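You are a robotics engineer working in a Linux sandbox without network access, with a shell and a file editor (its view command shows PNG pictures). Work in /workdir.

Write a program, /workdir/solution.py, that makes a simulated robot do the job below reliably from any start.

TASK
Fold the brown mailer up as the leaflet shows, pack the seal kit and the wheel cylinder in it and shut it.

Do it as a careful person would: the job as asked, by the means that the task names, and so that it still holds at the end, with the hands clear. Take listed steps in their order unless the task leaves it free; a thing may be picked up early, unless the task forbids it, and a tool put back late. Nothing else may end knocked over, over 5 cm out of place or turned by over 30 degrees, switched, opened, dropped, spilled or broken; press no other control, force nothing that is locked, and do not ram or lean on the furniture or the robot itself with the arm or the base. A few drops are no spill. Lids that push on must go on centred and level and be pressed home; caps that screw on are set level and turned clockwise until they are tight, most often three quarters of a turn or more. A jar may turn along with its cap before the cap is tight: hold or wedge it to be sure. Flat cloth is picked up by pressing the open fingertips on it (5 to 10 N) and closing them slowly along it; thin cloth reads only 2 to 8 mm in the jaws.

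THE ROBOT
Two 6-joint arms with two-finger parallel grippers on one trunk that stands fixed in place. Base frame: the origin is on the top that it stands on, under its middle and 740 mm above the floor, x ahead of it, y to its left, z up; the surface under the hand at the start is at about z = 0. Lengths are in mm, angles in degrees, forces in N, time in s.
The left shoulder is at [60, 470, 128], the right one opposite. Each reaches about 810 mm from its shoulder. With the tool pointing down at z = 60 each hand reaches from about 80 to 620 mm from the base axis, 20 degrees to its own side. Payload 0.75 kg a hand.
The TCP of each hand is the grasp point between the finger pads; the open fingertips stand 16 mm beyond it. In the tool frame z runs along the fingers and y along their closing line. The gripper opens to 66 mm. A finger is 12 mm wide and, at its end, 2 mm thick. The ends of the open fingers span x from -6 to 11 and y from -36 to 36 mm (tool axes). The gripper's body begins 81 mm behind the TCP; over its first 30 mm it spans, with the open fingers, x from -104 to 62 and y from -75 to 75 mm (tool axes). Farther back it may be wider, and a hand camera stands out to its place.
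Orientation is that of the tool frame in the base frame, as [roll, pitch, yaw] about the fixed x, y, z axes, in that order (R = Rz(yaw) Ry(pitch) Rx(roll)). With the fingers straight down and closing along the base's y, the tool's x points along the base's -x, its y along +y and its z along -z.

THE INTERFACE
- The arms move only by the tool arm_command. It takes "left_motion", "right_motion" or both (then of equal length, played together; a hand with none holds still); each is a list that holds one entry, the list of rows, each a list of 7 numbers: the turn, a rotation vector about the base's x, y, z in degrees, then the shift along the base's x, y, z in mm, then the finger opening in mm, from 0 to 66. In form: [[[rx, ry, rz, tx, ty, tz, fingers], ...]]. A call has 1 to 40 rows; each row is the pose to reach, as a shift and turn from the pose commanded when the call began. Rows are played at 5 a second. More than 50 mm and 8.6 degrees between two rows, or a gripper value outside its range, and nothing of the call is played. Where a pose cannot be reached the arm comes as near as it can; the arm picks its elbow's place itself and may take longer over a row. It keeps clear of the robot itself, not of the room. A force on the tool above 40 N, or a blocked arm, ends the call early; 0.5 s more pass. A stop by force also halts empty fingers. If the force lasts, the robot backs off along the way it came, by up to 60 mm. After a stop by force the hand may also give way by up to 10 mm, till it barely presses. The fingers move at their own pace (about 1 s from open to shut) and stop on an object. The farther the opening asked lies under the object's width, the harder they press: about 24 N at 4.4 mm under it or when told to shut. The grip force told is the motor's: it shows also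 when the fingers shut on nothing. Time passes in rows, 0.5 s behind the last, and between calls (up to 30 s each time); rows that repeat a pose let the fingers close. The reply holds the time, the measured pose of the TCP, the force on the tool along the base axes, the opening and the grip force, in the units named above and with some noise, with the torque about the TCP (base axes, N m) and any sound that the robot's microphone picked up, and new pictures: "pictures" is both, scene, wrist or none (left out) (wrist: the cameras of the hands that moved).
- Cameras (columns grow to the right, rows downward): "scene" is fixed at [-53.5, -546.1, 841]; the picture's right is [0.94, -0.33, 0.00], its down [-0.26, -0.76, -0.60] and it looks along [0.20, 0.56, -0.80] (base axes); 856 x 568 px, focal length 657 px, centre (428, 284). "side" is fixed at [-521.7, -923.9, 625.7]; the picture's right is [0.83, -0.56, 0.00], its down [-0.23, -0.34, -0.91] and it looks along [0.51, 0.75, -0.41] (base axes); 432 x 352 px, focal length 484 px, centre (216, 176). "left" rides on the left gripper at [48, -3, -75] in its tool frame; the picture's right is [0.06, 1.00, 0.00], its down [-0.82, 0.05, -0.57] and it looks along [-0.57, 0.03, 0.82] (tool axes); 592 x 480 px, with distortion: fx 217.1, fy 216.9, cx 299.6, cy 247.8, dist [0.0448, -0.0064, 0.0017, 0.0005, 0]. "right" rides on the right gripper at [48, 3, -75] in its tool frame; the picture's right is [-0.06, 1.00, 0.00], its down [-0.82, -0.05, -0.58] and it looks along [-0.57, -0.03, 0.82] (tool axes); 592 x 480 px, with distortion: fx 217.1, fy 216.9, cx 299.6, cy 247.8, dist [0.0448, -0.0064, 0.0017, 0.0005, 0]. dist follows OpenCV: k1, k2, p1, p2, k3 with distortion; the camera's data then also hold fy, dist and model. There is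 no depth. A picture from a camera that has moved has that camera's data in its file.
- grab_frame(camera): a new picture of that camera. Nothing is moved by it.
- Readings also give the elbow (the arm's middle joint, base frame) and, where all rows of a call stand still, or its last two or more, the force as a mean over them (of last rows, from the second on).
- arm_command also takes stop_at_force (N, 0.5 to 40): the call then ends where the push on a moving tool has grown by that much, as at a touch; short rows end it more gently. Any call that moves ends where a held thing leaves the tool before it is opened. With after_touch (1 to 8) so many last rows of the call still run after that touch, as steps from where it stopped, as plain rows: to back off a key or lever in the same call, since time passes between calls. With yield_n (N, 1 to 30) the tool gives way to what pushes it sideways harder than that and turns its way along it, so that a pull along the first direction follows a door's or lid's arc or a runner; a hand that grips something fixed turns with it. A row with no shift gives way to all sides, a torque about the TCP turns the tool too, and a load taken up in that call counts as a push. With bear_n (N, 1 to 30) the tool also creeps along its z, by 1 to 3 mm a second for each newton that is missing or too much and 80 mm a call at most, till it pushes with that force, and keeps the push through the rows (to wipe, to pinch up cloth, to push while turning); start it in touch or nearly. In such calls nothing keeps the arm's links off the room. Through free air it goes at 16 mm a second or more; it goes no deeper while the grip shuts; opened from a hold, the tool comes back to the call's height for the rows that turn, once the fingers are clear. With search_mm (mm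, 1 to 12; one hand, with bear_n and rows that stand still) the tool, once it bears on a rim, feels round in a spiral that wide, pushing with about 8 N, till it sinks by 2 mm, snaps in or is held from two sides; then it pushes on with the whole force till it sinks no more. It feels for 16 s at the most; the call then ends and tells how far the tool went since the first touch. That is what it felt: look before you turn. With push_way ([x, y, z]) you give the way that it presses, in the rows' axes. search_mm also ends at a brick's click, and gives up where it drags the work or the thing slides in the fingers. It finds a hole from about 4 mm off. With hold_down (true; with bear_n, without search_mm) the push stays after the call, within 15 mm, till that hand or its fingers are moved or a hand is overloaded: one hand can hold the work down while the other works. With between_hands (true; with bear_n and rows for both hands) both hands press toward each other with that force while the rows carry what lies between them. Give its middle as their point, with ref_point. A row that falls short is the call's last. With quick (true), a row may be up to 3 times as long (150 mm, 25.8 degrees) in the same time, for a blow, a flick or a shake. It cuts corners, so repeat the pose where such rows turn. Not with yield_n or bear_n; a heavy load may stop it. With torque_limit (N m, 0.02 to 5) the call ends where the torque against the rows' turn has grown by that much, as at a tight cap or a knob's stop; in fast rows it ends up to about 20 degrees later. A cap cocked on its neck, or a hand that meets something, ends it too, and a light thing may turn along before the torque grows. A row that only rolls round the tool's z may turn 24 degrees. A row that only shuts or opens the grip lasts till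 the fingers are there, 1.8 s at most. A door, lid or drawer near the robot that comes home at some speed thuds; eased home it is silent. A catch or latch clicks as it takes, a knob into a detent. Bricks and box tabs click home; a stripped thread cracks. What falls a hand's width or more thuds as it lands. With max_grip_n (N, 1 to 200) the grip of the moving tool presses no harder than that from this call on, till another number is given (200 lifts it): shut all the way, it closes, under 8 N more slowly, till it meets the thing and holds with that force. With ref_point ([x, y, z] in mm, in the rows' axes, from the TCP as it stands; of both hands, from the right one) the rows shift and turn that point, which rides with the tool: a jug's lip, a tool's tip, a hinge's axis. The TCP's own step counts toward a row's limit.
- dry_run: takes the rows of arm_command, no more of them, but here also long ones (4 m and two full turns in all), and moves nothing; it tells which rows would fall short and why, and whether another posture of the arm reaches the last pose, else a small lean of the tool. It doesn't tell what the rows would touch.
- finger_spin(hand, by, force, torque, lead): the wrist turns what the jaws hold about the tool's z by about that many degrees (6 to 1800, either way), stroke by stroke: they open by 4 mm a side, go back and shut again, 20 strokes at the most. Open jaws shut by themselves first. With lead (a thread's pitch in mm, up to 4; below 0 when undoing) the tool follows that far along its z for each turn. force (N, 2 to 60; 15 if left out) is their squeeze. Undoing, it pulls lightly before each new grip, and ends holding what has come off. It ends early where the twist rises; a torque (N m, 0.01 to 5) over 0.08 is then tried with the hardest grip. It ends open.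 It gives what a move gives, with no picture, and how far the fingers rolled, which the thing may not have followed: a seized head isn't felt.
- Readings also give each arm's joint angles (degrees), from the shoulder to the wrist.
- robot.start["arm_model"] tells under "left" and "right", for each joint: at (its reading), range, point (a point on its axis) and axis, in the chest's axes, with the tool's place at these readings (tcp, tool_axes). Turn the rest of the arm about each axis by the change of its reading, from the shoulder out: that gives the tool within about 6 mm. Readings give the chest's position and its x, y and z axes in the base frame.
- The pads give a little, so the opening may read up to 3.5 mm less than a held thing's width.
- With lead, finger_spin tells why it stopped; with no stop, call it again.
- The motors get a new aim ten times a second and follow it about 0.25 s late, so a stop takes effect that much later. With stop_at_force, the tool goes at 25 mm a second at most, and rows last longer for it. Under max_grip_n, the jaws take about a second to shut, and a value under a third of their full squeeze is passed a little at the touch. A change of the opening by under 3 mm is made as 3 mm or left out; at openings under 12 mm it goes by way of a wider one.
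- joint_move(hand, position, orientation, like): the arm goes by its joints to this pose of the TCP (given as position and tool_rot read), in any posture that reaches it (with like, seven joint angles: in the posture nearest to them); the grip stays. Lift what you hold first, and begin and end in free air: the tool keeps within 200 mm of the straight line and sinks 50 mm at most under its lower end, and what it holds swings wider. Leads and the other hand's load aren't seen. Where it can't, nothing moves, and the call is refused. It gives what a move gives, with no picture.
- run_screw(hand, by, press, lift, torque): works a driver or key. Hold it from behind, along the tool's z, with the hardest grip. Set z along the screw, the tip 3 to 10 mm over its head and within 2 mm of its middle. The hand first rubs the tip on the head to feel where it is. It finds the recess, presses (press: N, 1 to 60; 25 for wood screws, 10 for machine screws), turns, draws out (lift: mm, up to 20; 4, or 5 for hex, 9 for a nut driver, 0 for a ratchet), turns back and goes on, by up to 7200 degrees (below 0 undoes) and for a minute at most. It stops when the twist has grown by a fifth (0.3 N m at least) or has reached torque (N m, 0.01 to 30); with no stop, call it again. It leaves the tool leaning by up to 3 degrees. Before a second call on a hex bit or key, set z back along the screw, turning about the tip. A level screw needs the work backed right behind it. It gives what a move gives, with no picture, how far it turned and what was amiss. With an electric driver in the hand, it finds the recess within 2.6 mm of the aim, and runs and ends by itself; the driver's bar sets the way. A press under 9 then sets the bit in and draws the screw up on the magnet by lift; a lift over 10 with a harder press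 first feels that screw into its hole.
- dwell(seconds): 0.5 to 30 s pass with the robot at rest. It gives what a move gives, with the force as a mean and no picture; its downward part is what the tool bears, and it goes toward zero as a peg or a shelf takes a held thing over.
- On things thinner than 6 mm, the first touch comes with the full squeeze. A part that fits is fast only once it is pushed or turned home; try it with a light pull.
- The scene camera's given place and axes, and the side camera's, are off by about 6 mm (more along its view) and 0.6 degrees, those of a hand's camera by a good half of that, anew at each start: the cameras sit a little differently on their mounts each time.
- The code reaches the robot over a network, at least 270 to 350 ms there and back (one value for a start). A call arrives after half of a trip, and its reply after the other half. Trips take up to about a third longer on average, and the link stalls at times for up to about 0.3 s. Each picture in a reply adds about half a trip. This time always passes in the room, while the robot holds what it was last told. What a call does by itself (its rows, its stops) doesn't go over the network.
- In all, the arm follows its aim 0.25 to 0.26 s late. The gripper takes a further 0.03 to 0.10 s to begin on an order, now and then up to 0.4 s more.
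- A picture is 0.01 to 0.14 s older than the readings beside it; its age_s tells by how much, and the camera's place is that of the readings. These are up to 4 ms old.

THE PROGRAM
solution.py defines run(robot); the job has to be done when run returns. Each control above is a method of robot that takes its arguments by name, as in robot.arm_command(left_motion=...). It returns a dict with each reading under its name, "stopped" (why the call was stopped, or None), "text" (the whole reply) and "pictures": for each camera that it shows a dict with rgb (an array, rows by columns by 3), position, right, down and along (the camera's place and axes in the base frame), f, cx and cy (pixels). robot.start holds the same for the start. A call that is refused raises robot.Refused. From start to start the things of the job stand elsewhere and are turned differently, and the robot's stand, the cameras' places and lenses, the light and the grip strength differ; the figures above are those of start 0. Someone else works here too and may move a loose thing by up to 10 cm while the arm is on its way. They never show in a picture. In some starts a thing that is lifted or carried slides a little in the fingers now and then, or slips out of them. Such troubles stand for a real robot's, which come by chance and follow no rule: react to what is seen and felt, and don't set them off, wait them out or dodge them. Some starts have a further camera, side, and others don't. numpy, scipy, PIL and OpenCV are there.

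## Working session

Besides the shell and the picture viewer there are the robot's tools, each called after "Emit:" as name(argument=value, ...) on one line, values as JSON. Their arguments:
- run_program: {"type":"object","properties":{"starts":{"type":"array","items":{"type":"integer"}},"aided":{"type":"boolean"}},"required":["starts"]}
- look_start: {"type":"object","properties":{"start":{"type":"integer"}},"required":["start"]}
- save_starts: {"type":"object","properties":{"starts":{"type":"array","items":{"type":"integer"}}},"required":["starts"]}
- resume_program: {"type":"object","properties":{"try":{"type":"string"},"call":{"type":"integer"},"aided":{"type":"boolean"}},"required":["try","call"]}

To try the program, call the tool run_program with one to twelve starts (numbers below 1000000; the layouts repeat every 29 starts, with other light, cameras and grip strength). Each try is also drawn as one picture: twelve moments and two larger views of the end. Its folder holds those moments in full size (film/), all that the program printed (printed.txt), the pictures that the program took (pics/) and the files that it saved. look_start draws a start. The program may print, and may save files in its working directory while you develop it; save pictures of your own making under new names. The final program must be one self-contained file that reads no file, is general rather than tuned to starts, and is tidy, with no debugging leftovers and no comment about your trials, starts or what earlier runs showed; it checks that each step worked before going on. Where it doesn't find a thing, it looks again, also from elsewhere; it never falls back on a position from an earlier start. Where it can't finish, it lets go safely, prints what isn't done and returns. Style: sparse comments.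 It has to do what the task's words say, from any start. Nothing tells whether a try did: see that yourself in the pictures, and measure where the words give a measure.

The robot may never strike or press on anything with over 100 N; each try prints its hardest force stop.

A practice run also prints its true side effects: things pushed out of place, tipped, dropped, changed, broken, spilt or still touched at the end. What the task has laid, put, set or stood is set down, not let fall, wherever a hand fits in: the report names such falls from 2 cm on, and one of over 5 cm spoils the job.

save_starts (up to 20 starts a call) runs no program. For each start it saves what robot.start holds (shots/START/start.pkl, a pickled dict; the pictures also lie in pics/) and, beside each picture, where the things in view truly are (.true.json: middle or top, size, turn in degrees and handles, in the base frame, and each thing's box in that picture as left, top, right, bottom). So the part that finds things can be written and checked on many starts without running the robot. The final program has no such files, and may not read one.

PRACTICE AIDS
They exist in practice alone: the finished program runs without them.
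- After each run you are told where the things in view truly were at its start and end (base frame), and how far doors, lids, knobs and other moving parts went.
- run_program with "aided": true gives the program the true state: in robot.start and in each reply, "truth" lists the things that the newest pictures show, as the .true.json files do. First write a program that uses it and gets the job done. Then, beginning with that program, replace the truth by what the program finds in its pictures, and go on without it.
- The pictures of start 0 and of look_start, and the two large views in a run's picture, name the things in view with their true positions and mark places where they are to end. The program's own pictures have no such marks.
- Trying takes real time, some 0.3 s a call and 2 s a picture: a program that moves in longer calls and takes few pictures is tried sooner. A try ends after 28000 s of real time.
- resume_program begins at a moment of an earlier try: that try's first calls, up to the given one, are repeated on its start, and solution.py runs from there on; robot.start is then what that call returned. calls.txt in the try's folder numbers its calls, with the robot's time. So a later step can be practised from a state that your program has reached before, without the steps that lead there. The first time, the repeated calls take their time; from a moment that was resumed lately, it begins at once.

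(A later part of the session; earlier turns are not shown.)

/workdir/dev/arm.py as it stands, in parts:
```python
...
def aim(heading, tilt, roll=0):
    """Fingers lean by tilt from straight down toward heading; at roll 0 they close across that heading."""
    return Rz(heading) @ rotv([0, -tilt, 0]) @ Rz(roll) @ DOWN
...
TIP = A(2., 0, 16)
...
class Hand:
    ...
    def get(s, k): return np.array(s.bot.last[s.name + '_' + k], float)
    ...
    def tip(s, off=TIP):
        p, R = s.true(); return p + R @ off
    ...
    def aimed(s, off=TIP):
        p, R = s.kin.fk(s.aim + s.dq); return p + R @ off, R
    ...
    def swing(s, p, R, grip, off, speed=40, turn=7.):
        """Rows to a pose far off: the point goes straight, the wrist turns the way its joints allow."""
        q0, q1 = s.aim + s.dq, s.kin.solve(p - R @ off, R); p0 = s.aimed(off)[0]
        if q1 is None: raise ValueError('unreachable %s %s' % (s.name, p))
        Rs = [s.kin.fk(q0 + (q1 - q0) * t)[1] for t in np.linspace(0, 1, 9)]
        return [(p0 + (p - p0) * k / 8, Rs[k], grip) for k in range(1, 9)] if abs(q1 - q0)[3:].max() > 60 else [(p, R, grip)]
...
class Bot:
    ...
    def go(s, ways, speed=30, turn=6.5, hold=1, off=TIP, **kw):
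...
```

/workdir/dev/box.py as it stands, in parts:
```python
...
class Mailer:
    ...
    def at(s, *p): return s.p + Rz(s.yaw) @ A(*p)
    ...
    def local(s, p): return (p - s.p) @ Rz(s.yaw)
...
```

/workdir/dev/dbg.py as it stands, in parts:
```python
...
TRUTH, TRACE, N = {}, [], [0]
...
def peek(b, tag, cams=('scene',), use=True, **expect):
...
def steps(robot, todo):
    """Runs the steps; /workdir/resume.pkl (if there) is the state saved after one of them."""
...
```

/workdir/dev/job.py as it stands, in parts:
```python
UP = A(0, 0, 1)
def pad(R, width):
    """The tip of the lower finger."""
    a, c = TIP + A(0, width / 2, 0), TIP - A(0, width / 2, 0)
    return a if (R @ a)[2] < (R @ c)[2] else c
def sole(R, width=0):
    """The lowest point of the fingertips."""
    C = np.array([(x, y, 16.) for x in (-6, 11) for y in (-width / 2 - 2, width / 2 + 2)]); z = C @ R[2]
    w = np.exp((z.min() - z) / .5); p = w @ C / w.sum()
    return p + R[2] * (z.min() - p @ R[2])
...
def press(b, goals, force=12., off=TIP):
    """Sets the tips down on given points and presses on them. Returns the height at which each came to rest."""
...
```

```bash
cd /workdir && cat dev/geo.py dev/box.py dev/arm.py
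```

```text
import numpy as np, cv2
from scipy.spatial.transform import Rotation as Rot
from scipy.optimize import least_squares
A = lambda *v: np.array(v, float)
def unit(v):
    v = np.asarray(v, float); return v / np.linalg.norm(v)
def rpy(v): return Rot.from_euler('xyz', v, degrees=True).as_matrix()
def rotv(v): return cv2.Rodrigues(np.radians(np.asarray(v, float)))[0]
def logr(R): return Rot.from_matrix(R).as_rotvec(degrees=True)
def Rz(a): return rotv([0, 0, a])
class Cam:
    def __init__(s, c):
        U, _, V = np.linalg.svd(np.array([c['right'], c['down'], c['along']], float).T)
        s.R, s.p = U @ V, np.array(c['position'], float)
        s.f = A(c['f'], c.get('fy', c['f'])); s.c = A(c['cx'], c['cy']); s.d = np.array(c.get('dist', [0] * 5), float)
        s.rgb = np.asarray(c['rgb']); s.img = s.rgb.astype(np.float32)
    def pix(s, Q):
        z = np.maximum(Q[..., 2], 1.); x, y = Q[..., 0] / z, Q[..., 1] / z
        r2 = np.minimum(x * x + y * y, 4.); k1, k2, p1, p2, k3 = s.d
        k = 1 + r2 * (k1 + r2 * (k2 + r2 * k3))
        return np.stack([x * k + 2 * p1 * x * y + p2 * (r2 + 2 * x * x), y * k + p1 * (r2 + 2 * y * y) + 2 * p2 * x * y], -1) * s.f + s.c
    def proj(s, P, R=None, p=None):
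        return s.pix((P - (s.p if p is None else p)) @ (s.R if R is None else R))
    def sample(s, q, img=None):
        q = q.astype(np.float32)
        return cv2.remap(s.img if img is None else img, q[..., 0], q[..., 1], cv2.INTER_LINEAR, borderValue=0)
HALF = [(-106, 0), (-106.8, 4), (-109, 7.4), (-112.5, 9.7), (-116.6, 10.5), (-116.6, 85), (-114.8, 85), (-113, 106.3), (-98.4, 132.3), (-58, 132.3), None,
        (-52.9, 136), (-52.9, 153.2), (-48.7, 153.2), (-48.7, 160), (-45.7, 223), (-12, 223), None, (12, 223), (45.7, 223), (48.7, 160), (48.7, 153.2), (52.9, 153.2), (52.9, 136), None,
        (58, 132.3), (98.4, 132.3), (113, 106.3), (113.5, 98), None, (124.5, 97.7), (131.8, 108.4), (141, 118), (150.7, 126), (160.3, 132.8), (189.5, 132.9), (209, 77), None,
        (218, 72.6), (255, 72.4), (263, 70), (268.5, 65.6), (272.3, 60), (274.2, 52), (274.2, 0)]
def outline(half=HALF, step=4.):
    P, N, I = [], [], []
    for i, (a, b) in enumerate(zip(half, half[1:])):
        if a is None or b is None: continue
        a, b = A(*a), A(*b); L = np.linalg.norm(b - a)
        if L < 3.6: continue
        t = (b - a) / L; n = max(1, int((L - 3) / step))
        for k in range(n):
            q = a + t * (L / 2 + (k - (n - 1) / 2) * step)
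            for sg in (1, -1):
                P.append((q[0], q[1] * sg, 3)); N.append((-t[1], t[0] * sg, 0)); I.append(i)
    return np.array(P), np.array(N), np.array(I)
OUT_P, OUT_N, OUT_I = outline()
def edge_search(cam, q, n, reach, feat):
    ts = np.arange(-reach - 3, reach + 3.01, .5)
    v = cam.sample(q[:, None] + n[:, None] * ts[None, :, None], feat)
    g = v[:, :-2] - v[:, 2:]
    g = cv2.GaussianBlur(g, (0, 0), 1., sigmaY=.01)
    inner = np.minimum(v[:, 0:-10], v[:, 2:-8]); outer = np.maximum(v[:, 10:], v[:, 8:-2])
    gg = g[:, 4:-4] * (1 - .3 * np.abs(ts[5:-5]) / reach) * (inner > .55) * (outer > .17)
    k = gg.argmax(1); r = np.arange(len(q))
    a, b, c = g[r, k + 3], g[r, k + 4], g[r, k + 5]
    d = ts[k + 5] + .5 * np.clip(.5 * (a - c) / np.minimum(a - 2 * b + c, -1e-6), -1, 1)
    return d, gg[r, k] > .035
def fit_flat(cam, R, p, reaches=(24, 16, 10, 6, 4, 3)):
    """Camera pose (R, p) in the blank's frame."""
    h, w = cam.img.shape[:2]
    red = cv2.GaussianBlur(cam.img[..., 0] * .7 + cam.img[..., 1] * .3, (0, 0), .6)
    g = np.stack(np.meshgrid(np.arange(-90, 240, 15.), np.arange(-60, 61, 15.), [3.]), -1).reshape(1, -1, 3)
    v = cam.sample(cam.proj(g, R, p), red); feat = red / np.percentile(v[v > 0], 70)
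    for reach in reaches:
        q = cam.proj(OUT_P, R, p); T = np.cross(OUT_N, A(0, 0, 1))
        t = cam.proj(OUT_P + T, R, p) - q; n = np.c_[t[:, 1], -t[:, 0]]; n /= np.linalg.norm(n, axis=1)[:, None]
        n *= np.sign(((cam.proj(OUT_P + OUT_N, R, p) - q) * n).sum(1))[:, None]
        d, ok = edge_search(cam, q, n, reach, feat)
        ok &= (q > 6).all(1) & (q < (w - 6, h - 6)).all(1) & (((OUT_P - p) @ R)[:, 2] > 20)
        tgt = ((q * n).sum(1) + d)[ok]; R0, p0 = R, p
        f = lambda x: np.r_[(cam.proj(OUT_P[ok], rotv(x[3:]) @ R0, p0 + x[:3]) * n[ok]).sum(1) - tgt, x[:3] / 30, x[3:] / 8]
        s = least_squares(f, np.zeros(6), loss='cauchy', f_scale=reach / 6, max_nfev=15)
        R, p = rotv(s.x[3:]) @ R0, p0 + s.x[:3]
    res = s.fun[:-6]
    return R, p, dict(ok=ok, res=res, n=n, q=q, d=d, good=int((np.abs(res) < 1).sum()), rms=np.sqrt(np.mean(np.minimum(res ** 2, 1))), H=s.jac.T @ s.jac)
def mirrored(half): return half + [(u, -v) for u, v in half[::-1] if v]
def panels():
    """name: (parent, point on the crease, way in which the flat panel points, outline)"""
    P = dict(base=(None, (0, 0), (1, 0), mirrored([(-51.5, 88.2), (51.5, 88.2)])),
             front=('base', (-51.5, 0), (-1, 0), mirrored([(-116.6, 85), (-51.5, 85)])),
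             back=('base', (51.5, 0), (1, 0), mirrored([(51.5, 85), (116.5, 85)])),
             lid=('back', (116.5, 0), (1, 0), mirrored([(116.5, 77), (216.1, 77)])),
             tuck=('lid', (216.1, 0), (1, 0), mirrored([(216.1, 72.6), (255, 72.4), (263, 70), (268.5, 65.6), (272.3, 60), (274.2, 52)])))
    ear = [(54.5, 85), (58, 132.3), (98.4, 132.3), (113, 106.3), (114.8, 85)]
    wing = [(120, 77), (124.5, 97.7), (131.8, 108.4), (141, 118), (150.7, 126), (160.3, 132.8), (189.5, 132.9), (209, 77)]
    band = lambda w0, v0, w1, v1: [(-w0, v0), (-w1, v1), (w1, v1), (w0, v0)]
    for s, n in ((1, 'L'), (-1, 'R')):
        for name, parent, v, poly in (('fear', 'front', 85, [(-u, v) for u, v in ear]), ('bear', 'back', 85, ear), ('wing', 'lid', 77, wing),
                                      ('outer', 'base', 88.2, band(52.9, 88.2, 52.9, 153.2)), ('top', 'outer' + n, 153.2, band(48.7, 153.2, 48.7, 160)),
                                      ('inner', 'top' + n, 160, band(48.7, 160, 45.7, 223))):
            P[name + n] = (parent, (0, s * v), (0, s), [(u, s * v) for u, v in poly])
    return P
PANELS = panels()
class Mailer:
    """Pose and crease angles. Its frame: origin under the middle of the floor, u toward the lid, v to the left."""
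    def __init__(s):
        s.p, s.yaw, s.angle = np.zeros(3), 0., dict.fromkeys(PANELS, 0.)
    def at(s, *p): return s.p + Rz(s.yaw) @ A(*p)
    def way(s, *p): return Rz(s.yaw) @ A(*p)
    def local(s, p): return (p - s.p) @ Rz(s.yaw)
    def aim(s, heading, tilt, roll=0): return aim(heading + s.yaw, tilt, roll)
    def frames(s, **angle):
        F = {}
        for name, (parent, at, out, _) in PANELS.items():
            if parent is None: F[name] = Rz(s.yaw), s.p; continue
            R, t = F[parent]; h = A(*at, 1.5); Q = rotv(A(out[1], -out[0], 0) * angle.get(name, s.angle[name]))
            F[name] = R @ Q, t + R @ (h - Q @ h)
        return F
    def on(s, name, u, v, z=1.5, **angle):
        R, t = s.frames(**angle)[name]; return R @ A(u, v, z) + t
def frame(z, x):
    z = unit(z); x = unit(np.asarray(x, float) - z * np.dot(x, z))
    return np.column_stack([x, np.cross(z, x), z])
DOWN = frame([0, 0, -1], [-1, 0, 0])
def aim(heading, tilt, roll=0):
    """Fingers lean by tilt from straight down toward heading; at roll 0 they close across that heading."""
    return Rz(heading) @ rotv([0, -tilt, 0]) @ Rz(roll) @ DOWN
JOINTS = [0, 1, 3, 4, 5, 6]
TIP = A(2., 0, 16)
class Kin:
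    def __init__(s, m, chest):
        s.q0 = A(*m['at'])[JOINTS]; s.range = np.array(m['range'], float)[JOINTS]
        s.axis = [unit(m['axis'][j]) for j in JOINTS]; s.point = [A(*m['point'][j]) + chest for j in JOINTS]
        s.tcp = A(*m['tcp']) + chest
        U, _, V = np.linalg.svd(np.array(m['tool_axes'], float).T); s.tool = U @ V
    def fk(s, q, full=False):
        R, t, ax, pt = np.eye(3), np.zeros(3), [], []
        for a0, p0, d in zip(s.axis, s.point, q - s.q0):
            a, p = R @ a0, R @ p0 + t; ax.append(a); pt.append(p)
            Q = rotv(a * d); R = Q @ R; t = Q @ (t - p) + p
        p, R = R @ s.tcp + t, R @ s.tool
        if not full: return p, R
        ax, pt = np.array(ax), np.array(pt)
        return p, R, np.r_[np.radians(np.cross(ax, p - pt)).T, ax.T], pt
    def ik(s, p, R, q):
        W = A(1, 1, 1, 3, 3, 3)
        for _ in range(60):
            p1, R1, J, _ = s.fk(q, True)
            e = np.r_[p - p1, np.degrees(cv2.Rodrigues(R @ R1.T)[0].ravel())] * W
            if np.abs(e).max() < .02: break
            J = J * W[:, None]; d = np.linalg.solve(J.T @ J + np.eye(6) * .01, J.T @ e)
            q = np.clip(q + d * min(1, 15 / np.abs(d).max()), *s.range.T)
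        return q, np.abs(e).max()
    def solve(s, p, R):
        """Joint angles for a pose with the wrist bent downward, or None."""
        w = p - R[:, 2] * 200 - s.point[0]; w0 = s.point[4] - s.point[0]
        q1 = s.q0[0] + s.axis[0][2] * ((np.degrees(np.arctan2(w[1], w[0]) - np.arctan2(w0[1], w0[0])) + 180) % 360 - 180)
        for q6 in (0, 120, -120):
            q, err = s.ik(p, R, A(q1, 10, 100, 0, 60, q6))
            if err < 1 and q[4] > 0 and abs(q[3]) < 150: return q
class Hand:
    def __init__(s, bot, name):
        s.bot, s.name = bot, name
        s.kin = Kin(bot.last['arm_model'][name], A(0, 0, round(bot.last['chest position'][2])))
        s.dq = np.zeros(6); s.way = np.zeros(6); s.bias = np.zeros(6)
        s.drag = A(.22, 1., .45, .12, .18, .05); s.doubt = np.array([np.diag([.1, (.35 * f) ** 2]) for f in s.drag]); s.learnt = s.q()
        s.aim = s.q(); s.cmd = s.kin.fk(s.aim + s.lead(s.aim))
        s.grip = float(np.clip(round(s.width()), 0, 66))
    def get(s, k): return np.array(s.bot.last[s.name + '_' + k], float)
    def width(s): return float(s.get('gripper_width'))
    def read(s): return s.get('position'), rpy(s.get('tool_rot'))
    def q(s):
        q = s.get('joint angles')[JOINTS]; p, R, J, _ = s.kin.fk(q, True); J = J[:3]
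        return q + J.T @ np.linalg.solve(J @ J.T + np.eye(3) * .3, s.get('position') - p)
    def true(s): return s.kin.fk(s.q() + s.dq)
    def tip(s, off=TIP):
        p, R = s.true(); return p + R @ off
    def lead(s, q):
        """How far the command has to run ahead of each joint: sag under the arm's weight and friction."""
        r = s.stretch(q)
        return A(0, -.55 * r, -.45, 0, -.05, 0) + s.drag * s.way * A(1, .35 + .75 * r, 1, 1, 1, 1) + s.bias
    def stretch(s, q):
        pt = s.kin.fk(q, True)[3]; return np.linalg.norm(pt[4, :2] - pt[0, :2]) / 450
    def learn(s):
        """Takes what the joints still lack, at rest in free air, into the estimates of sag and friction."""
        q = s.q(); miss = s.aim - q; moved = np.abs(q - s.learnt).max()
        for j, w in enumerate(s.way * A(1, .35 + .75 * s.stretch(q), 1, 1, 1, 1)):
            P = s.doubt[j] + np.diag([.02 + min(moved, 40) * .002, .0005]); H = A(1, w); K = P @ H / (H @ P @ H)
            s.bias[j] += K[0] * miss[j]; s.drag[j] = np.clip(s.drag[j] + K[1] * miss[j], 0, 2); s.doubt[j] = P - np.outer(K, H @ P)
        s.aim = s.learnt = q
    def rebase(s):
        s.cmd = s.read(); s.aim = s.q(); s.way = np.zeros(6); s.bias = np.zeros(6)
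    def aimed(s, off=TIP):
        p, R = s.kin.fk(s.aim + s.dq); return p + R @ off, R
    def rows(s, way, speed, turn, off):
        p, R = s.aimed(off); q = s.aim + s.dq; g = s.grip; out = []
        for w in way:
            w = (*w, None, None)
            p1 = p if w[0] is None else np.asarray(w[0], float); R1 = R if w[1] is None else w[1]; g1 = g if w[2] is None else w[2]
            d = logr(R1 @ R.T)
            n = max(1, int(np.ceil(max(np.linalg.norm(p1 - p) / speed, np.linalg.norm(d) / turn) - 1e-3)))
            for k in range(1, n + 1):
                Rk = rotv(d * k / n) @ R; pk = p + (p1 - p) * k / n
                q, err = s.kin.ik(pk - Rk @ off, Rk, q)
                if err > 1: raise ValueError('unreachable %s %s %s' % (s.name, pk, q))
                out.append((q - s.dq, g + (g1 - g) * k / n))
            p, R, g = p1, R1, g1
        return out
    def swing(s, p, R, grip, off, speed=40, turn=7.):
        """Rows to a pose far off: the point goes straight, the wrist turns the way its joints allow."""
        q0, q1 = s.aim + s.dq, s.kin.solve(p - R @ off, R); p0 = s.aimed(off)[0]
        if q1 is None: raise ValueError('unreachable %s %s' % (s.name, p))
        Rs = [s.kin.fk(q0 + (q1 - q0) * t)[1] for t in np.linspace(0, 1, 9)]
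        return [(p0 + (p - p0) * k / 8, Rs[k], grip) for k in range(1, 9)] if abs(q1 - q0)[3:].max() > 60 else [(p, R, grip)]
    def play(s, rows):
        p0, R0 = s.cmd; out = []
        for q, s.grip in rows:
            s.way = np.clip(s.way + (q - s.aim) / .08, -1, 1); s.aim = q
            s.cmd = p, R = s.kin.fk(q + s.lead(q))
            out.append([*map(float, logr(R @ R0.T)), *map(float, p - p0), float(s.grip)])
        return [out]
class Bot:
    def __init__(s, robot):
        s.r = robot; s.last = robot.start; s.box = Mailer()
        s.L, s.R = Hand(s, 'left'), Hand(s, 'right')
    def call(s, name, **a):
        r = getattr(s.r, name)(**a)
        if 'left_position' in r: s.last = r
        return r
    def go(s, ways, speed=30, turn=6.5, hold=1, off=TIP, **kw):
        rows = {h: h.rows(w, speed, turn, off[h] if isinstance(off, dict) else off) for h, w in ways.items()}
        n = max(len(v) for v in rows.values()) + hold
        for v in rows.values(): v += [v[-1]] * (n - len(v))
        for i in range(0, n, 40):
            r = s.call('arm_command', **{h.name + '_motion': h.play(v[i:i + 40]) for h, v in rows.items()}, **kw)
            if r['stopped']:
                for h in rows: h.rebase()
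                break
        return r
    def settle(s, goals, off=TIP, tol=1., n=3):
        for _ in range(n):
            bad = {h: [g] for h, g in goals.items() if np.linalg.norm(h.tip(off) - g[0]) > tol}
            for h in goals: h.learn()
            if not bad: break
            s.go(bad, off=off)
```

```bash
cd /workdir && cat dev/dbg.py dev/job.py dev/x1.py; cat b.sh l.sh rs.py v.py
```

```text
import pickle, os, json
LOG = open('log.txt', 'w')
np.set_printoptions(precision=1, suppress=True, linewidth=200)
def log(*a): print(*a, file=LOG, flush=True)
MOCK = os.getcwd() == '/tmp/mock'
TRUTH, TRACE, N = {}, [], [0]
NAMES = {'front wall': 'front', 'back wall': 'back', 'lid': 'lid', 'tuck flap': 'tuck'}
for _s, _n in (('left', 'L'), ('right', 'R')):
    NAMES.update({_s + k: v + _n for k, v in ((' front ear', 'fear'), (' back ear', 'bear'), (' lid wing', 'wing'), (' outer wall', 'outer'), (' wall top', 'top'), (' inner wall', 'inner'))})
KNOWN = tuple(h + k + ':' for h in ('left_', 'right_') for k in ('position', 'tool_rot', 'force', 'torque', 'gripper_width', 'gripper_force', 'joint angles', 'elbow')) + ('time_s', 'chest', 'taken', 'stops so', 'left_mean', 'right_mean', 'left joints allow', 'right joints allow')
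def take(r):
    for x in r.get('truth') or []:
        k = x['name'].replace('brown mailer ', ''); TRUTH[NAMES.get(k, k)] = x
_call, _go = Bot.call, Bot.go
def _logged(s, name, **a):
    N[0] += 1; r = _call(s, name, **a); take(r)
    for l in r.get('text', '').split('\n'):
        if l and not l.startswith(KNOWN) and name != 'grab_frame': log(N[0], '>>', l[:230])
    return r
def _traced(s, ways, *a, **k):
    q0 = {h: h.q() for h in ways}
    r = _go(s, ways, *a, **k)
    for h in ways:
        TRACE.append(dict(n=N[0], h=h.name, q0=q0[h], q=h.q(), aim=h.aim, way=h.way, bias=h.bias, qc=h.aim + h.lead(h.aim), F=h.get('force'), M=h.get('torque'), z=h.tip()[2], stop=r['stopped']))
    pickle.dump(TRACE, open('trace.pkl', 'wb'))
    return r
Bot.call, Bot.go = _logged, _traced
def show(b, tag, *hs, off=TIP):
    m = b.box
    for h in hs or (b.L, b.R):
        log(N[0], tag, h.name[0], 'tip', m.local(h.tip(off)), 'err', (h.tip(off) - h.aimed(off)[0]) @ Rz(m.yaw), 'F', (h.get('force') @ Rz(m.yaw)).round(), 'w', h.width())
def peek(b, tag, cams=('scene',), use=True, **expect):
    TRUTH.clear(); m = b.box
    if MOCK:
        b.r.expect(b, tag, expect); return
    for c in cams:
        r = b.call('grab_frame', camera=c)
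        pickle.dump((r, b.last), open('%03d_%s_%s.pkl' % (N[0], tag, c), 'wb'))
    t = TRUTH.get('brown mailer')
    log(N[0], tag, 't', b.last['time_s'], t and (t['centre'], t['yaw'] + 90, t['tilt']), ' '.join('%s=%.0f' % (k, TRUTH[k]['now']) for k in PANELS if abs(TRUTH.get(k, {}).get('now', 0)) >= 1.5))
    if use:
        if t and t['tilt'] < 3: m.p, m.yaw = A(*t['centre'][:2], 0), t['yaw'] + 90
        m.angle.update({k: TRUTH[k]['now'] for k in PANELS if 'now' in TRUTH.get(k, {})})
DQ0 = A(2.0, .4, -.5, -3.3, -.4, .2), A(-.2, 0, .3, -.3, .25, -4.3)
def steps(robot, todo):
    """Runs the steps; /workdir/resume.pkl (if there) is the state saved after one of them."""
    old = pickle.load(open('/workdir/resume.pkl', 'rb')) if os.path.exists('/workdir/resume.pkl') else None
    if old: robot.start.setdefault('arm_model', old['arm_model'])
    b = Bot(robot); model = robot.start['arm_model']; take(robot.start)
    if MOCK: robot.bot = b
    if old:
        for h in (b.L, b.R): vars(h).update(old[h.name])
        vars(b.box).update(old['box']); vars(b).update(old['bot']); N[0] = old['n']
        todo = todo[[n for n, _ in todo].index(old['step']) + 1:]
        if MOCK: robot.place(old)
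    for name, f in todo:
        log('==', name); f(b)
        st = dict(step=name, n=N[0], arm_model=model, box=vars(b.box), last={k: v for k, v in b.last.items() if k != 'pictures'},
                  bot={k: v for k, v in vars(b).items() if k not in ('r', 'last', 'box', 'L', 'R')})
        for h in (b.L, b.R): st[h.name] = {k: v for k, v in vars(h).items() if k not in ('bot', 'kin')}
        pickle.dump(st, open('state_%s.pkl' % name, 'wb'))
UP = A(0, 0, 1)
def pad(R, width):
    """The tip of the lower finger."""
    a, c = TIP + A(0, width / 2, 0), TIP - A(0, width / 2, 0)
    return a if (R @ a)[2] < (R @ c)[2] else c
def sole(R, width=0):
    """The lowest point of the fingertips."""
    C = np.array([(x, y, 16.) for x in (-6, 11) for y in (-width / 2 - 2, width / 2 + 2)]); z = C @ R[2]
    w = np.exp((z.min() - z) / .5); p = w @ C / w.sum()
    return p + R[2] * (z.min() - p @ R[2])
def give(h):
    """How far the arm yields upward, in mm per N."""
    return .1 + .75 * (np.linalg.norm((h.tip() - h.kin.point[0])[:2]) / 600) ** 2
def press(b, goals, force=12., off=TIP):
    """Sets the tips down on given points and presses on them. Returns the height at which each came to rest."""
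    drop = {h: (R @ (off - sole(R, h.grip)))[2] for h, (p, R) in goals.items()}
    at = lambda h, z: goals[h][0] + (z + drop[h]) * UP
    b.go({h: [(at(h, 26), goals[h][1]), (at(h, 14),)] for h in goals}, off=off, speed=14, hold=0)
    b.go({h: [(at(h, 9),)] for h in goals}, off=off, speed=2.5)
    b.settle({h: (at(h, 6), goals[h][1]) for h in goals}, off=off, tol=1, n=2)
    depth = {h: max(2.5, force * give(h)) for h in goals}
    b.go({h: [(at(h, -depth[h]),)] for h in goals}, off=off, speed=4)
    z = {h: h.tip(off)[2] for h in goals}; lack = {h: depth[h] - (z[h] - h.aimed(off)[0][2]) for h in goals}
    more = {h: [(h.aimed(off)[0] - (lack[h] + .5) * UP,)] for h in goals if lack[h] > max(.7, depth[h] / 4)}
    if more: b.go(more, off=off, speed=3)
    for h in goals: log('  press', h.name[0], 'z %.1f give %.2f pen %.1f' % (h.tip(off)[2] - drop[h], give(h), (h.tip(off) - h.aimed(off)[0])[2]), 'F', h.get('force'))
    return {h: h.tip(off)[2] for h in goals}
def butt(b, h, edge, inward, R, off, over=13):
    """Slides the lower fingertip along the table against an edge. Returns the tip's height."""
    z = press(b, {h: (edge - 6 * inward, R)}, 5, off)[h]; deep = h.aimed(off)[0][2] - 1
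    for _ in range(3):
        b.go({h: [(edge + over * inward + deep * UP,)]}, off=off, speed=3.5); show(b, 'butt', h, off=off)
        rose = h.tip(off)[2] - z
        if rose < .6: break
        deep -= rose + 1
        b.go({h: [(edge - 6 * inward + 3 * UP,), (edge - 6 * inward + deep * UP,)]}, off=off, speed=5)
    return z
def rise(b, hands, by=70):
    b.go({h: [(h.aimed()[0] + 12 * UP,), (h.aimed()[0] + by * UP,)] for h in hands}, hold=0)
def start(b):
    b.L.dq, b.R.dq = DQ0; peek(b, 'start')
def shift(b, x, y, yaw, spots):
    m, L, R = b.box, b.L, b.R
    Rs = {L: aim(-70, 20, 0), R: aim(80, 35, -70)}; spot = dict(zip((L, R), spots))
    b.go({h: h.swing(m.at(*spot[h], 70), Rs[h], 0, TIP) for h in Rs})
    press(b, {h: (m.at(*spot[h], 3), Rs[h]) for h in Rs}, 10); show(b, 'pressed'); peek(b, 'pressed')
    n = int(max(abs(yaw - m.yaw) / 3, np.linalg.norm(A(x, y, 0) - m.p) / 10)) + 1
    b.go({h: [(m.p + (A(x, y, 0) - m.p) * k / n + Rz(m.yaw + (yaw - m.yaw) * k / n) @ A(*spot[h], h.aimed()[0][2]),) for k in range(1, n + 1)] for h in Rs}); show(b, 'moved')
    rise(b, Rs); peek(b, 'shifted', pose=(x, y, yaw))
def turn1(b): shift(b, 120, 135, 55, ((0, 120), (0, -120)))
def lift_tuck(b):
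    m, L, R = b.box, b.L, b.R
    Rr = m.aim(32, 33, -100); Rl = m.aim(180, 22, 90); off = pad(Rl, 66)
    b.go({R: R.swing(m.at(-20, 0, 70), Rr, 0, TIP), L: [(L.aimed(off)[0] + 50 * UP,)] + L.swing(m.at(282, 0, 90), Rl, 66, off)}, off={L: off, R: TIP})
    press(b, {R: (m.at(-20, 0, 3), Rr)}); show(b, 'held', R); peek(b, 'held', ('left',))
    z = butt(b, L, m.at(274, 0, 0), m.way(-1, 0, 0), Rl, off); show(b, 'hold', R)
    b.go({L: [(m.at(u, 0, w),) for u, w in ((261, 4), (259, 45), (244, 80), (227, 102))]}, off=off, speed=8); show(b, 'arc', L, off=off); peek(b, 'arc', ('left',), use=False)
    b.go({L: [(m.at(250, 0, 98),), (m.at(285, 0, 70),), (m.at(292, 0, 35),)]}, off=off, speed=12); peek(b, 'let', ('left',), tuck=3, lid=9)
def pull_lid(b):
    m, L, R = b.box, b.L, b.R
    Rl = m.aim(180, 45, 90); off = pad(Rl, 50)
    b.go({L: [(m.at(290, 0, 18), Rl, 50)]}, off=off); b.settle({L: (m.at(285, 0, 6), Rl)}, off=off)
    b.go({L: [(m.at(250, 0, 6),)]}, off=off, speed=8); show(b, 'under', L, off=off); peek(b, 'under', ('left',), use=False)
    def grip(back, lid, tuck):
        return m.on('tuck', 258, 0, back=back, lid=lid, tuck=tuck), m.aim(180, 90 - back - lid - tuck, 90)
    O = A(2, 0, 0)
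    b.go({L: [(*grip(6, 16, 23), 8)]}, off=O, speed=4); b.go({L: [(None, None, 0)]}, hold=5); show(b, 'gripped', L, off=O); peek(b, 'gripped', ('left', 'scene'), use=False, back=6, lid=16, tuck=23)
    for way in (((20, 22, 14), (40, 25, 6)), ((60, 25, 0), (80, 25, -5)), ((80, 25, -25),), ((80, 25, -45),), ((60, 25, -10), (42, 12, 0))):
        pts = [A(6, 16, 23)] if not hasattr(b, 'pts') else [b.pts]
        pts += [A(*w) for w in way]; b.pts = pts[-1]
        b.go({L: [grip(*(p + (q - p) * k / 5)) for p, q in zip(pts, pts[1:]) for k in range(1, 6)]}, off=O); show(b, 'pull', off=O)
        peek(b, 'pull%d_%d' % (way[-1][0], way[-1][2]), ('scene',), use=False, **dict(zip(('back', 'lid', 'tuck'), way[-1])))
    b.go({L: [(None, None, 40)]}, hold=4); p, Rl = L.aimed()
    b.go({L: [(p - Rl[:, 2] * 50,)]}); peek(b, 'free')
def trials(b):
    m, L, R = b.box, b.L, b.R
    global log
    Rr = m.aim(32, 33, -100); Rl = m.aim(180, 22, 90); off = pad(Rl, 66)
    b.go({R: R.swing(m.at(-20, 0, 70), Rr, 0, TIP), L: [(L.aimed(off)[0] + 50 * UP,)] + L.swing(m.at(282, 0, 90), Rl, 66, off)}, off={L: off, R: TIP})
    press(b, {R: (m.at(0, 0, 3), Rr)}); peek(b, 'held', ('left',))
    say, log = log, lambda *a: None
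    for tilt, roll, w in ((22, 90, 66), (8, 90, 66), (38, 90, 66), (22, 0, 0), (22, 90, 0)):
      for over, speed, inn in ((13, 1, 0), (13, 3, 0), (13, 8, 0), (13, 3, .5), (19, 3, 0), (8, 1, 0)):
        if (tilt != 22 or w == 0) and (speed == 8 or over == 8): continue
        Rl = m.aim(180, tilt, roll); off = pad(Rl, w) if roll else A(-6 if (Rl[:, 0] @ m.way(1, 0, 0)) > 0 else 11, 0, 16)
        b.go({L: [(m.at(288, 0, 30), Rl, w)]}, off=off, hold=0)
        z = butt(b, L, m.at(274, 0, 0), m.way(-1, 0, 0), Rl, off, over); t0 = m.local(L.tip(off)); p0 = m.p
        b.go({L: [(m.at(274 - over - inn * 8, 0, z + 4),), (m.at(274 - over - inn * 8, 0, z + 16),)]}, off=off, speed=speed); t1 = m.local(L.tip(off)); e = (L.tip(off) - L.aimed(off)[0]) @ Rz(m.yaw)
        peek(b, 'lift', ('left',)); a = [TRUTH.get(k, {}).get('now') for k in ('back', 'lid', 'tuck')]
        say('tilt', tilt, roll, w, 'over', over, 'speed', speed, 'in', inn, '| z %.1f' % z, t0, t1, 'err %.1f' % e[0], a, 'moved', m.local(p0)[:2].round())
        b.go({L: [(m.at(288, 0, 16),)]}, off=off, speed=10, hold=0)
def run(robot): steps(robot, [(f.__name__, f) for f in (start, turn1, trials)])
#!/bin/bash
cd /workdir; cat dev/geo.py dev/box.py dev/arm.py dev/dbg.py "$@" > solution.py; python3 -m py_compile solution.py
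#!/bin/bash
cat $(ls -td /workdir/runs/*/ | head -1)log.txt
#!/usr/bin/env python3
"""rs.py RUNNO STEP: arm a resume from the state saved after STEP (no args: disarm)"""
import sys,os,glob,pickle,shutil
if len(sys.argv)<2:
    if os.path.exists('/workdir/resume.pkl'): os.remove('/workdir/resume.pkl')
else:
    d=glob.glob('/workdir/runs/%03d*'%int(sys.argv[1]))[0];shutil.copy(f'{d}/state_{sys.argv[2]}.pkl','/workdir/resume.pkl')
    print('try',os.path.basename(d),'call',pickle.load(open('/workdir/resume.pkl','rb'))['n'])
#!/usr/bin/env python3
"""v.py [run] pattern... : montage of saved pkl pictures of a run (default newest)"""
import sys,os; sys.path.insert(0,'/workdir/dev')
from util import *
a=sys.argv[1:]
runs=sorted(glob.glob('/workdir/runs/*'),key=os.path.getmtime)
run=runs[-1]
if a and a[0].startswith('@'): run=sorted(glob.glob('/workdir/runs/'+a.pop(0)[1:]+'*'))[0]
W=420;n=3
while a and a[0][:2] in('w=','n='):
    k=a.pop(0)
    if k[0]=='w':W=int(k[2:])
    else:n=int(k[2:])
fs=[f for p in a for f in sorted(glob.glob(f'{run}/[0-9]*{p}*.pkl'))]
ims=[]
for f in fs:
    r,last=pickle.load(open(f,'rb'))
    for k,c in r['pictures'].items():
        im=c['rgb']
        if k in('scene','side'):
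            m=[t for t in r.get('truth') or [] if t['name']=='brown mailer']
            ctr=np.array(m[0]['centre'] if m else [200,100,0.])+[20,0,50]
            q=proj(c,[ctr])[0];s=230*c['f']/np.linalg.norm(ctr-c['position'])
            M=np.array([[W/2/s,0,W/2-q[0]*W/2/s],[0,W/2/s,W*.405-q[1]*W/2/s]])
            im=cv2.warpAffine(im,M,(W,int(W*.81)),flags=cv2.INTER_CUBIC)
        else: im=cv2.resize(im[::-1,::-1],(W,int(W*.81)),interpolation=cv2.INTER_AREA)
        im=np.ascontiguousarray(im);cv2.putText(im,os.path.basename(f)[:-4],(3,14),0,.5,(255,0,0),1);ims.append(im)
save(grid(ims,min(n,len(ims))))
```

```bash
cd /workdir
cat mock.py dev/chk.py dev/lay.py dev/util.py; ls start0/pics
```

```text
#!/usr/bin/env python3
"""mock.py START [draw az el tag...]: run solution.py on ideal kinematics; reports reach and clearances per call"""
import sys,os,pickle,json,glob,numpy as np
sys.path.insert(0,'/workdir/dev');import util
s=int(sys.argv[1]);os.makedirs('/tmp/mock',exist_ok=True);os.chdir('/tmp/mock');ARG=sys.argv[2:]
exec(compile(open('/workdir/solution.py').read(),'solution.py','exec'));exec(open('/workdir/dev/chk.py').read())
st=pickle.load(open(f'/workdir/shots/{s}/start.pkl','rb'))
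TT=[{t['name']:t for f in glob.glob(f'/workdir/shots/{k}/pics/*.true.json') for t in json.load(open(f))['things']} for k in range(29)];T=TT[s]
ROOM=[(c,I3) for t in TT for c in([leaflet(t['box leaflet'])] if 'box leaflet' in t else [])+goods(t)]
IMS=[]
class M:
    class Refused(Exception):pass
    def __init__(s):
        s.start=dict(st,truth=list(T.values()));s.s={k:v for k,v in s.start.items() if k not in('pictures','text')};s.worst={};s.first=True
        s.k={h:Kin(st['arm_model'][h],A(0,0,128)) for h in('left','right')};s.q={h:s.k[h].q0 for h in s.k};s.hist={h:[] for h in s.k};s.w={h:66 for h in s.k}
    def place(s,old):
        s.first=False
        for h in s.k: s.k[h]=Kin(old['arm_model'][h],A(0,0,128));s.q[h]=s.k[h].ik(*old[h]['cmd'],old[h]['aim'])[0];s.w[h]=old[h]['grip'];s.qa=None
        s.s=s.bot.last=old['last']
    def parts(s):
        return {h:hand_parts(s.k[h],s.q[h]-H.lead(s.q[h])+H.dq,s.w[h]) for h,H in(('left',s.bot.L),('right',s.bot.R))}
    def note(s,k,d):
        if d[0]<s.worst.get(k,(99,))[0]: s.worst[k]=d
    def check(s,moved):
        P=s.parts();s.note('hh',near(P['left'],P['right']))
        for h in moved:
            X=[x for x in P[h] if x[0].name!='tip'];s.note(h[0]+'fix',near(P[h],[(c,I3) for c in FIX+ARMBASE]));s.note(h[0]+'low',lowest([x for x in X if x[0].name!='finger']));s.note(h[0]+'room',near(X[2:],ROOM,25))
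    def expect(s,b,tag,e):
        m=b.box
        if s.first: t=T['brown mailer'];m.p,m.yaw=A(*t['centre'][:2],0),t['yaw']+90;s.first=False
        if 'pose' in e: x,y,m.yaw=e.pop('pose');m.p=A(x,y,0)
        m.angle.update(e);P=s.parts();B=box_parts(m)
        for h in P: s.note(h[0]+'box',near([x for x in P[h] if x[0].name!='tip'],[x for x in B if x[0].name!='base']))
        print(tag,' '.join('%s:%.0f(%s/%s)'%(k,*d) for k,d in s.worst.items() if d[0]<(25 if k=='hh' or 'fix' in k else 12)));s.worst={}
        if ARG and any(a in tag for a in ARG[3:]):
            for az in ARG[1].split(','):
                im=draw([((235,190,130),B),((120,150,255),P['left']),((120,230,140),P['right']),((200,200,200),[(c,I3) for c in FIX])],m.yaw+float(az),float(ARG[2]),m.at(20,0,80),520);cv2.putText(im,tag,(3,14),0,.5,(255,0,0));IMS.append(im)
    def arm_command(s,**a):
        hs=[h for h in s.k if h+'_motion' in a];P0={h:s.k[h].fk(s.q[h]) for h in hs};PP=dict(P0)
        for i in range(len(a[hs[0]+'_motion'][0])):
            big=0
            for h in hs:
                r=a[h+'_motion'][0][i];p,R=P0[h][0]+r[3:6],rotv(r[:3])@P0[h][1];pp,RR=PP[h];PP[h]=p,R;big+=np.linalg.norm(p-pp)+np.linalg.norm(logr(R@RR.T))
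                assert np.linalg.norm(p-pp)<50 and np.linalg.norm(logr(R@RR.T))<8.6,('row too long',h,p-pp,logr(R@RR.T))
                s.q[h],e=s.k[h].ik(p,R,s.q[h]);s.hist[h].append(s.q[h]);s.w[h]=r[6]
            if big>3: s.check(hs)
        s.s=dict(s.s,stopped=None)
        for h in hs:
            q=np.zeros(7);q[JOINTS]=qa=s.q[h]-getattr(s.bot,h[0].upper()).lead(s.q[h]);p,R=s.k[h].fk(qa)
            s.s.update({h+'_position':p,h+'_tool_rot':Rot.from_matrix(R).as_euler('xyz',degrees=True),h+'_joint angles':q,h+'_gripper_width':s.w[h]})
        return s.s
    def dwell(s,**a): return s.s
    def grab_frame(s,camera): return dict(truth=s.start['truth'],pictures={})
m=M()
try: run(m);print('mock ok')
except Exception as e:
    import traceback;tb=traceback.extract_tb(e.__traceback__);L=open('/workdir/solution.py').read().split('\n');print('FAIL',repr(e),[(t.name,t.lineno,L[t.lineno-1].strip()[:90] if 'solution' in t.filename else '') for t in tb[3:6]])
for h,v in m.hist.items():
    if len(v)>1:print(h,np.min(v,0).round(),np.max(v,0).round(),'maxstep',np.abs(np.diff(v,axis=0)).max(0).round())
if IMS: util.save(util.grid(IMS,min(4,len(IMS))))
"""clearance model (dev only)"""
from scipy.spatial import ConvexHull
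import itertools
def boxv(x,y,z): return np.array(list(itertools.product(x,y,z)),float)
class Cvx:
    def __init__(s,name,V,step=7):
        s.name,s.V=name,np.array(V,float);H=ConvexHull(s.V);s.tri=H.simplices;s.triN=H.equations[:,:3]
        s.eq=np.unique(H.equations.round(4),axis=0);E={tuple(sorted(e)) for t in H.simplices for e in itertools.combinations(t,2)}
        s.P=np.vstack([np.linspace(s.V[a],s.V[b],2+int(np.linalg.norm(s.V[a]-s.V[b])/step)) for a,b in E]);s.c=s.V.mean(0);s.r=np.linalg.norm(s.V-s.c,axis=1).max()
def dist(a,Ta,b,Tb,far=40):
    R=Tb[0].T@Ta[0];t=Tb[0].T@(Ta[1]-Tb[1])
    if np.linalg.norm(R@a.c+t-b.c)-a.r-b.r>far: return far
    return min(((a.P@R.T+t)@b.eq[:,:3].T+b.eq[:,3]).max(1).min(),(((b.P-t)@R)@a.eq[:,:3].T+a.eq[:,3]).max(1).min(),far)
def fing(sg,lo): 
    L=[((-3,7),(0,2),16),((-9,12),(1.2,9),0)] if lo else [((-9,12),(1.2,9),0),((-22,22),(3.6,27),-36),((-28,28),(5,32),-53),((-28,28),(5,32),-75)]
    return Cvx('tip' if lo else 'finger',np.vstack([boxv(x,[sg*k for k in y],[z]) for x,y,z in L]),4)
FING={(sg,lo):fing(sg,lo) for sg in(1,-1) for lo in(0,1)}
BODY=[Cvx('rail',boxv((-33,25),(-75,75),(-105,-75))),Cvx('cam',boxv((25,62),(-9,9),(-95,-72))),Cvx('block',boxv((-115,-55),(-22,22),(-148,-92))),
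      Cvx('bracket',boxv((-60,-30),(-20,20),(-150,-115))),Cvx('body',boxv((-33,33),(-33,33),(-225,-105)))]
FORE=Cvx('forearm',boxv((-28,28),(-28,28),(0,300)),15)
ring=lambda r,c:[(c[0]+r*np.cos(a),c[1]+r*np.sin(a),c[2]) for a in np.arange(8)*np.pi/4]
FIX=[Cvx('polefoot',ring(50,(0,0,4))+ring(45,(0,0,60))+ring(30,(-5,0,100))),Cvx('pole',ring(22,(-5,0,90))+ring(22,(-100,0,650)),15)]
ARMBASE=[Cvx('armbase',ring(75,(60,y,4))+ring(65,(60,y,90))) for y in(470,-470)]
PAN={k:Cvx(k,[(u,v,z) for u,v in p[3] for z in(0,3)],5) for k,p in PANELS.items()}
I3=(np.eye(3),np.zeros(3))
def hand_parts(kin,q,w):
    p,R,_,pt=kin.fk(q,True)
    out=[(c,(R,p+R[:,1]*k[0]*w/2)) for k,c in FING.items()]+[(c,(R,p)) for c in BODY]
    return out+[(FORE,(frame(pt[2]-pt[4],[0,0,1]),pt[4]))]
def box_parts(m): return [(PAN[k],T) for k,T in m.frames().items()]
def near(X,Y,far=40): return min(((dist(a,Ta,b,Tb,far),a.name,b.name) for a,Ta in X for b,Tb in Y),default=(far,'',''))
def lowest(X): return min(((c.V@T[0].T+T[1])[:,2].min(),c.name,'table') for c,T in X)
def leaflet(t):
    R=Rz(t['yaw']+90);return Cvx('leaflet',[R@A(u,v,z)+A(*t['centre'][:2],0) for v in(-210,210) for u,z in((-96,0),(96,0),(50,265),(60,265))],15)
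def goods(T):
    a,b=A(*T['seal kit']['centre']),A(*T['wheel cylinder']['centre']);d=a-b;R=Rz(np.degrees(np.arctan2(d[1],d[0])));c=A(*(a+b)[:2]/2,0)
    return [Cvx('board',boxv((-95,95),(-80,80),(0,12))@R.T+c,15),Cvx('goods',boxv((-72,72),(-44,44),(12,39))@R.T+c,15)]
def draw(parts,az,el,ctr,size=380,W=380):
    f=Rz(az)@A(np.cos(np.radians(el)),0,-np.sin(np.radians(el)));r=Rz(az)@A(0,-1,0);d=np.cross(f,r)
    im=np.full((W*4//5,W,3),255,np.uint8);zb=np.full(im.shape[:2],1e9,np.float32);Y,X=np.mgrid[:im.shape[0],:W]
    for col,L in parts:
        for c,T in L:
            V=(c.V@T[0].T+T[1]-ctr)@np.c_[r,d,f];V[:,:2]=V[:,:2]*W/size+(W/2,W*.4)
            for t,n in zip(c.tri,c.triN@T[0].T):
                if n@f>-1e-3: continue
                m=np.zeros(im.shape[:2],np.uint8);cv2.fillConvexPoly(m,np.int32(V[t,:2]*8),1,shift=3)
                k=np.linalg.lstsq(np.c_[V[t,:2],np.ones(3)],V[t,2],rcond=None)[0];z=np.clip(k[0]*X+k[1]*Y+k[2],V[t,2].min(),V[t,2].max())
                m=(m>0)&(z<zb);zb[m]=z[m];im[m]=np.array(col)*(.6+.4*abs(n@unit([.35,.55,.75])))
    return im
import json,glob,sys,pickle
sys.path.insert(0,'/workdir/dev')
from util import *
exec(open('/workdir/dev/geo.py').read())
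LAY=[]
for s in range(29):
    T={t['name']:t for f in glob.glob(f'/workdir/shots/{s}/pics/*.true.json') for t in json.load(open(f))['things']}
    LAY.append(T)
def rect(c,a,w,d): return np.array([A(*c[:2])+(Rz(a)@A(i*w/2,j*d/2,0))[:2] for i,j in((1,1),(1,-1),(-1,-1),(-1,1))])
H=np.array([p for p in HALF if p is not None],float);POLY=np.r_[H,H[::-1]*[1,-1]]
def blank(x,y,a): return POLY@Rz(a)[:2,:2].T+[x,y]
import pickle, numpy as np, cv2, json, glob
from PIL import Image
from scipy.spatial.transform import Rotation as Rot
np.set_printoptions(precision=1, suppress=True, linewidth=200)
def camK(c):
    K=np.array([[c['f'],0,c['cx']],[0,c.get('fy',c['f']),c['cy']],[0,0,1.]]);return K,np.array(c.get('dist',[0]*5),float)
def camRt(c):
    R=np.array([c['right'],c['down'],c['along']],float);U,_,V=np.linalg.svd(R);return U@V,np.array(c['position'],float)
def proj(c,P,R=None,p=None):
    K,d=camK(c)
    if R is None:R,p=camRt(c)
    return cv2.projectPoints(((np.asarray(P,float)-p)@R.T).reshape(-1,1,3),np.zeros(3),np.zeros(3),K,d)[0].reshape(-1,2)
def save(a,f='/tmp/v.png',k=1):
    if k!=1:a=cv2.resize(a,None,fx=k,fy=k,interpolation=cv2.INTER_CUBIC if k>1 else cv2.INTER_AREA)
    Image.fromarray(a).save(f)
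def grid(ims,n):
    ims=list(ims)
    h=max(i.shape[0] for i in ims);w=max(i.shape[1] for i in ims)
    ims=[np.pad(i,((0,h-i.shape[0]),(0,w-i.shape[1]),(0,0))) for i in ims]
    while len(ims)%n: ims.append(ims[0]*0)
    return np.vstack([np.hstack(ims[i:i+n]) for i in range(0,len(ims),n)])
000_left.json
000_left.png
000_right.json
000_right.png
000_scene.json
000_scene.png
000_side.json
000_side.png
```

View /workdir/start0/pics/000_scene.png

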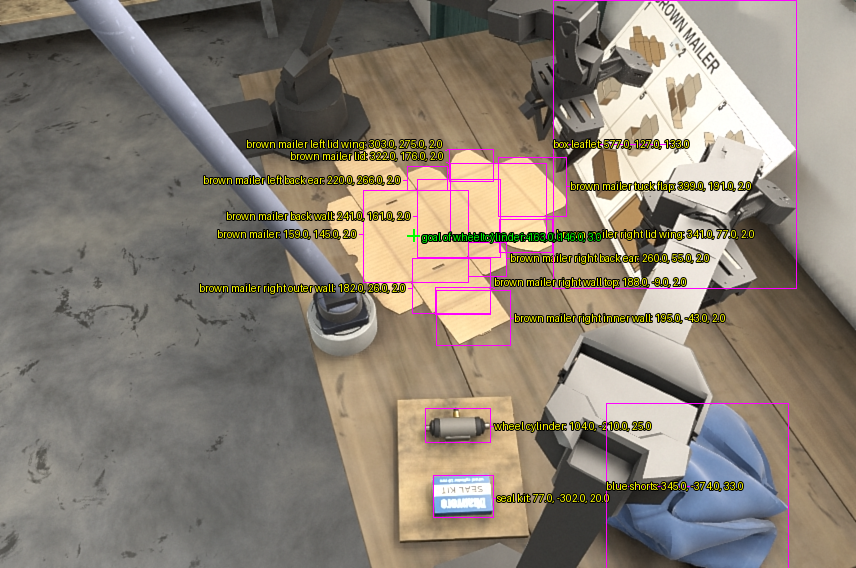

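```bash
cd /workdir && cat > dev/x1.py <<'E'
def trials(b):
    m, L, R = b.box, b.L, b.R
    global log
    Rr = m.aim(32, 33, -100); Rl = m.aim(180, 22, 90); off = pad(Rl, 66)
    b.go({R: R.swing(m.at(-20, 0, 70), Rr, 0, TIP), L: [(L.aimed(off)[0] + 50 * UP,)] + L.swing(m.at(282, 0, 90), Rl, 66, off)}, off={L: off, R: TIP})
    press(b, {R: (m.at(0, 0, 3), Rr)}); peek(b, 'held', ('left',))
    say, log = log, lambda *a: None
    for tilt in (36, 44, 52, 58):
      for over, speed, f in ((16, 3.5, 5), (24, 3.5, 5), (24, 7, 5), (24, 3.5, 2), (24, 3.5, 9)):
        Rl = m.aim(180, tilt, 90); off = sole(Rl, 66)
        b.go({L: [(m.at(292, 0, 30), Rl, 66)]}, off=off, hold=0)
        z = press(b, {L: (m.at(282, 0, 0), Rl)}, f, off)[L]; deep = L.aimed(off)[0][2] - 1; p0 = m.p
        b.go({L: [(m.at(274 - over, 0, deep),)]}, off=off, speed=speed); t0 = m.local(L.tip(off))
        peek(b, 'in', ('left',)); a0 = [TRUTH.get(k, {}).get('now') for k in ('back', 'lid', 'tuck')]
        b.go({L: [(m.at(274 - over, 0, z + 4),), (m.at(274 - over, 0, z + 14),)]}, off=off, speed=4); t1 = m.local(L.tip(off))
        peek(b, 'lift', ('left',)); a = [TRUTH.get(k, {}).get('now') for k in ('back', 'lid', 'tuck')]
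        say('tilt', tilt, 'over', over, 'speed', speed, 'f', f, '| z %.1f' % z, t0, a0, t1, a, 'moved', m.local(p0)[:2].round())
        b.go({L: [(m.at(292, 0, 14),)]}, off=off, speed=10, hold=0)
def run(robot): steps(robot, [(f.__name__, f) for f in (start, turn1, trials)])
E
./b.sh dev/job.py dev/x1.py; ./rs.py 18 turn1; ./mock.py 0 | tail -8
```

```text
try 018_start0 call 11
lift llow:7(rail/table) lroom:-32(block/leaflet) lbox:8(finger/tuck) rbox:7(finger/front)
in llow:8(rail/table) lroom:-43(block/leaflet) lbox:-5(finger/tuck) rbox:7(finger/front)
lift llow:8(rail/table) lroom:-32(block/leaflet) lbox:8(finger/tuck) rbox:7(finger/front)
in llow:8(rail/table) lroom:-43(block/leaflet) lbox:-5(finger/tuck) rbox:7(finger/front)
lift llow:7(rail/table) lroom:-32(block/leaflet) lbox:7(finger/tuck) rbox:7(finger/front)
mock ok
left [  0. -26. 100. -13.  49. -60.] [106.  35. 141.  46.  97.  46.] maxstep [7. 5. 4. 3. 7. 6.]
right [ 74.  24.  75. -11.  27.  66.] [ 87.  42.  91.   8.  38. 122.] maxstep [2. 1. 2. 3. 2. 8.]
```

```bash
cd /workdir && sed -i "s/^ROOM=\[(c,I3) for t in TT /ROOM=[(c,I3) for t in ([T] if os.environ.get('OWN') else TT) /" mock.py && OWN=1 ./mock.py 0 | tail -6
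```

```text
lift llow:8(rail/table) lbox:8(finger/tuck) rbox:7(finger/front)
in llow:8(rail/table) lbox:-5(finger/tuck) rbox:7(finger/front)
lift llow:7(rail/table) lbox:7(finger/tuck) rbox:7(finger/front)
mock ok
left [  0. -26. 100. -13.  49. -60.] [106.  35. 141.  46.  97.  46.] maxstep [7. 5. 4. 3. 7. 6.]
right [ 74.  24.  75. -11.  27.  66.] [ 87.  42.  91.   8.  38. 122.] maxstep [2. 1. 2. 3. 2. 8.]
```

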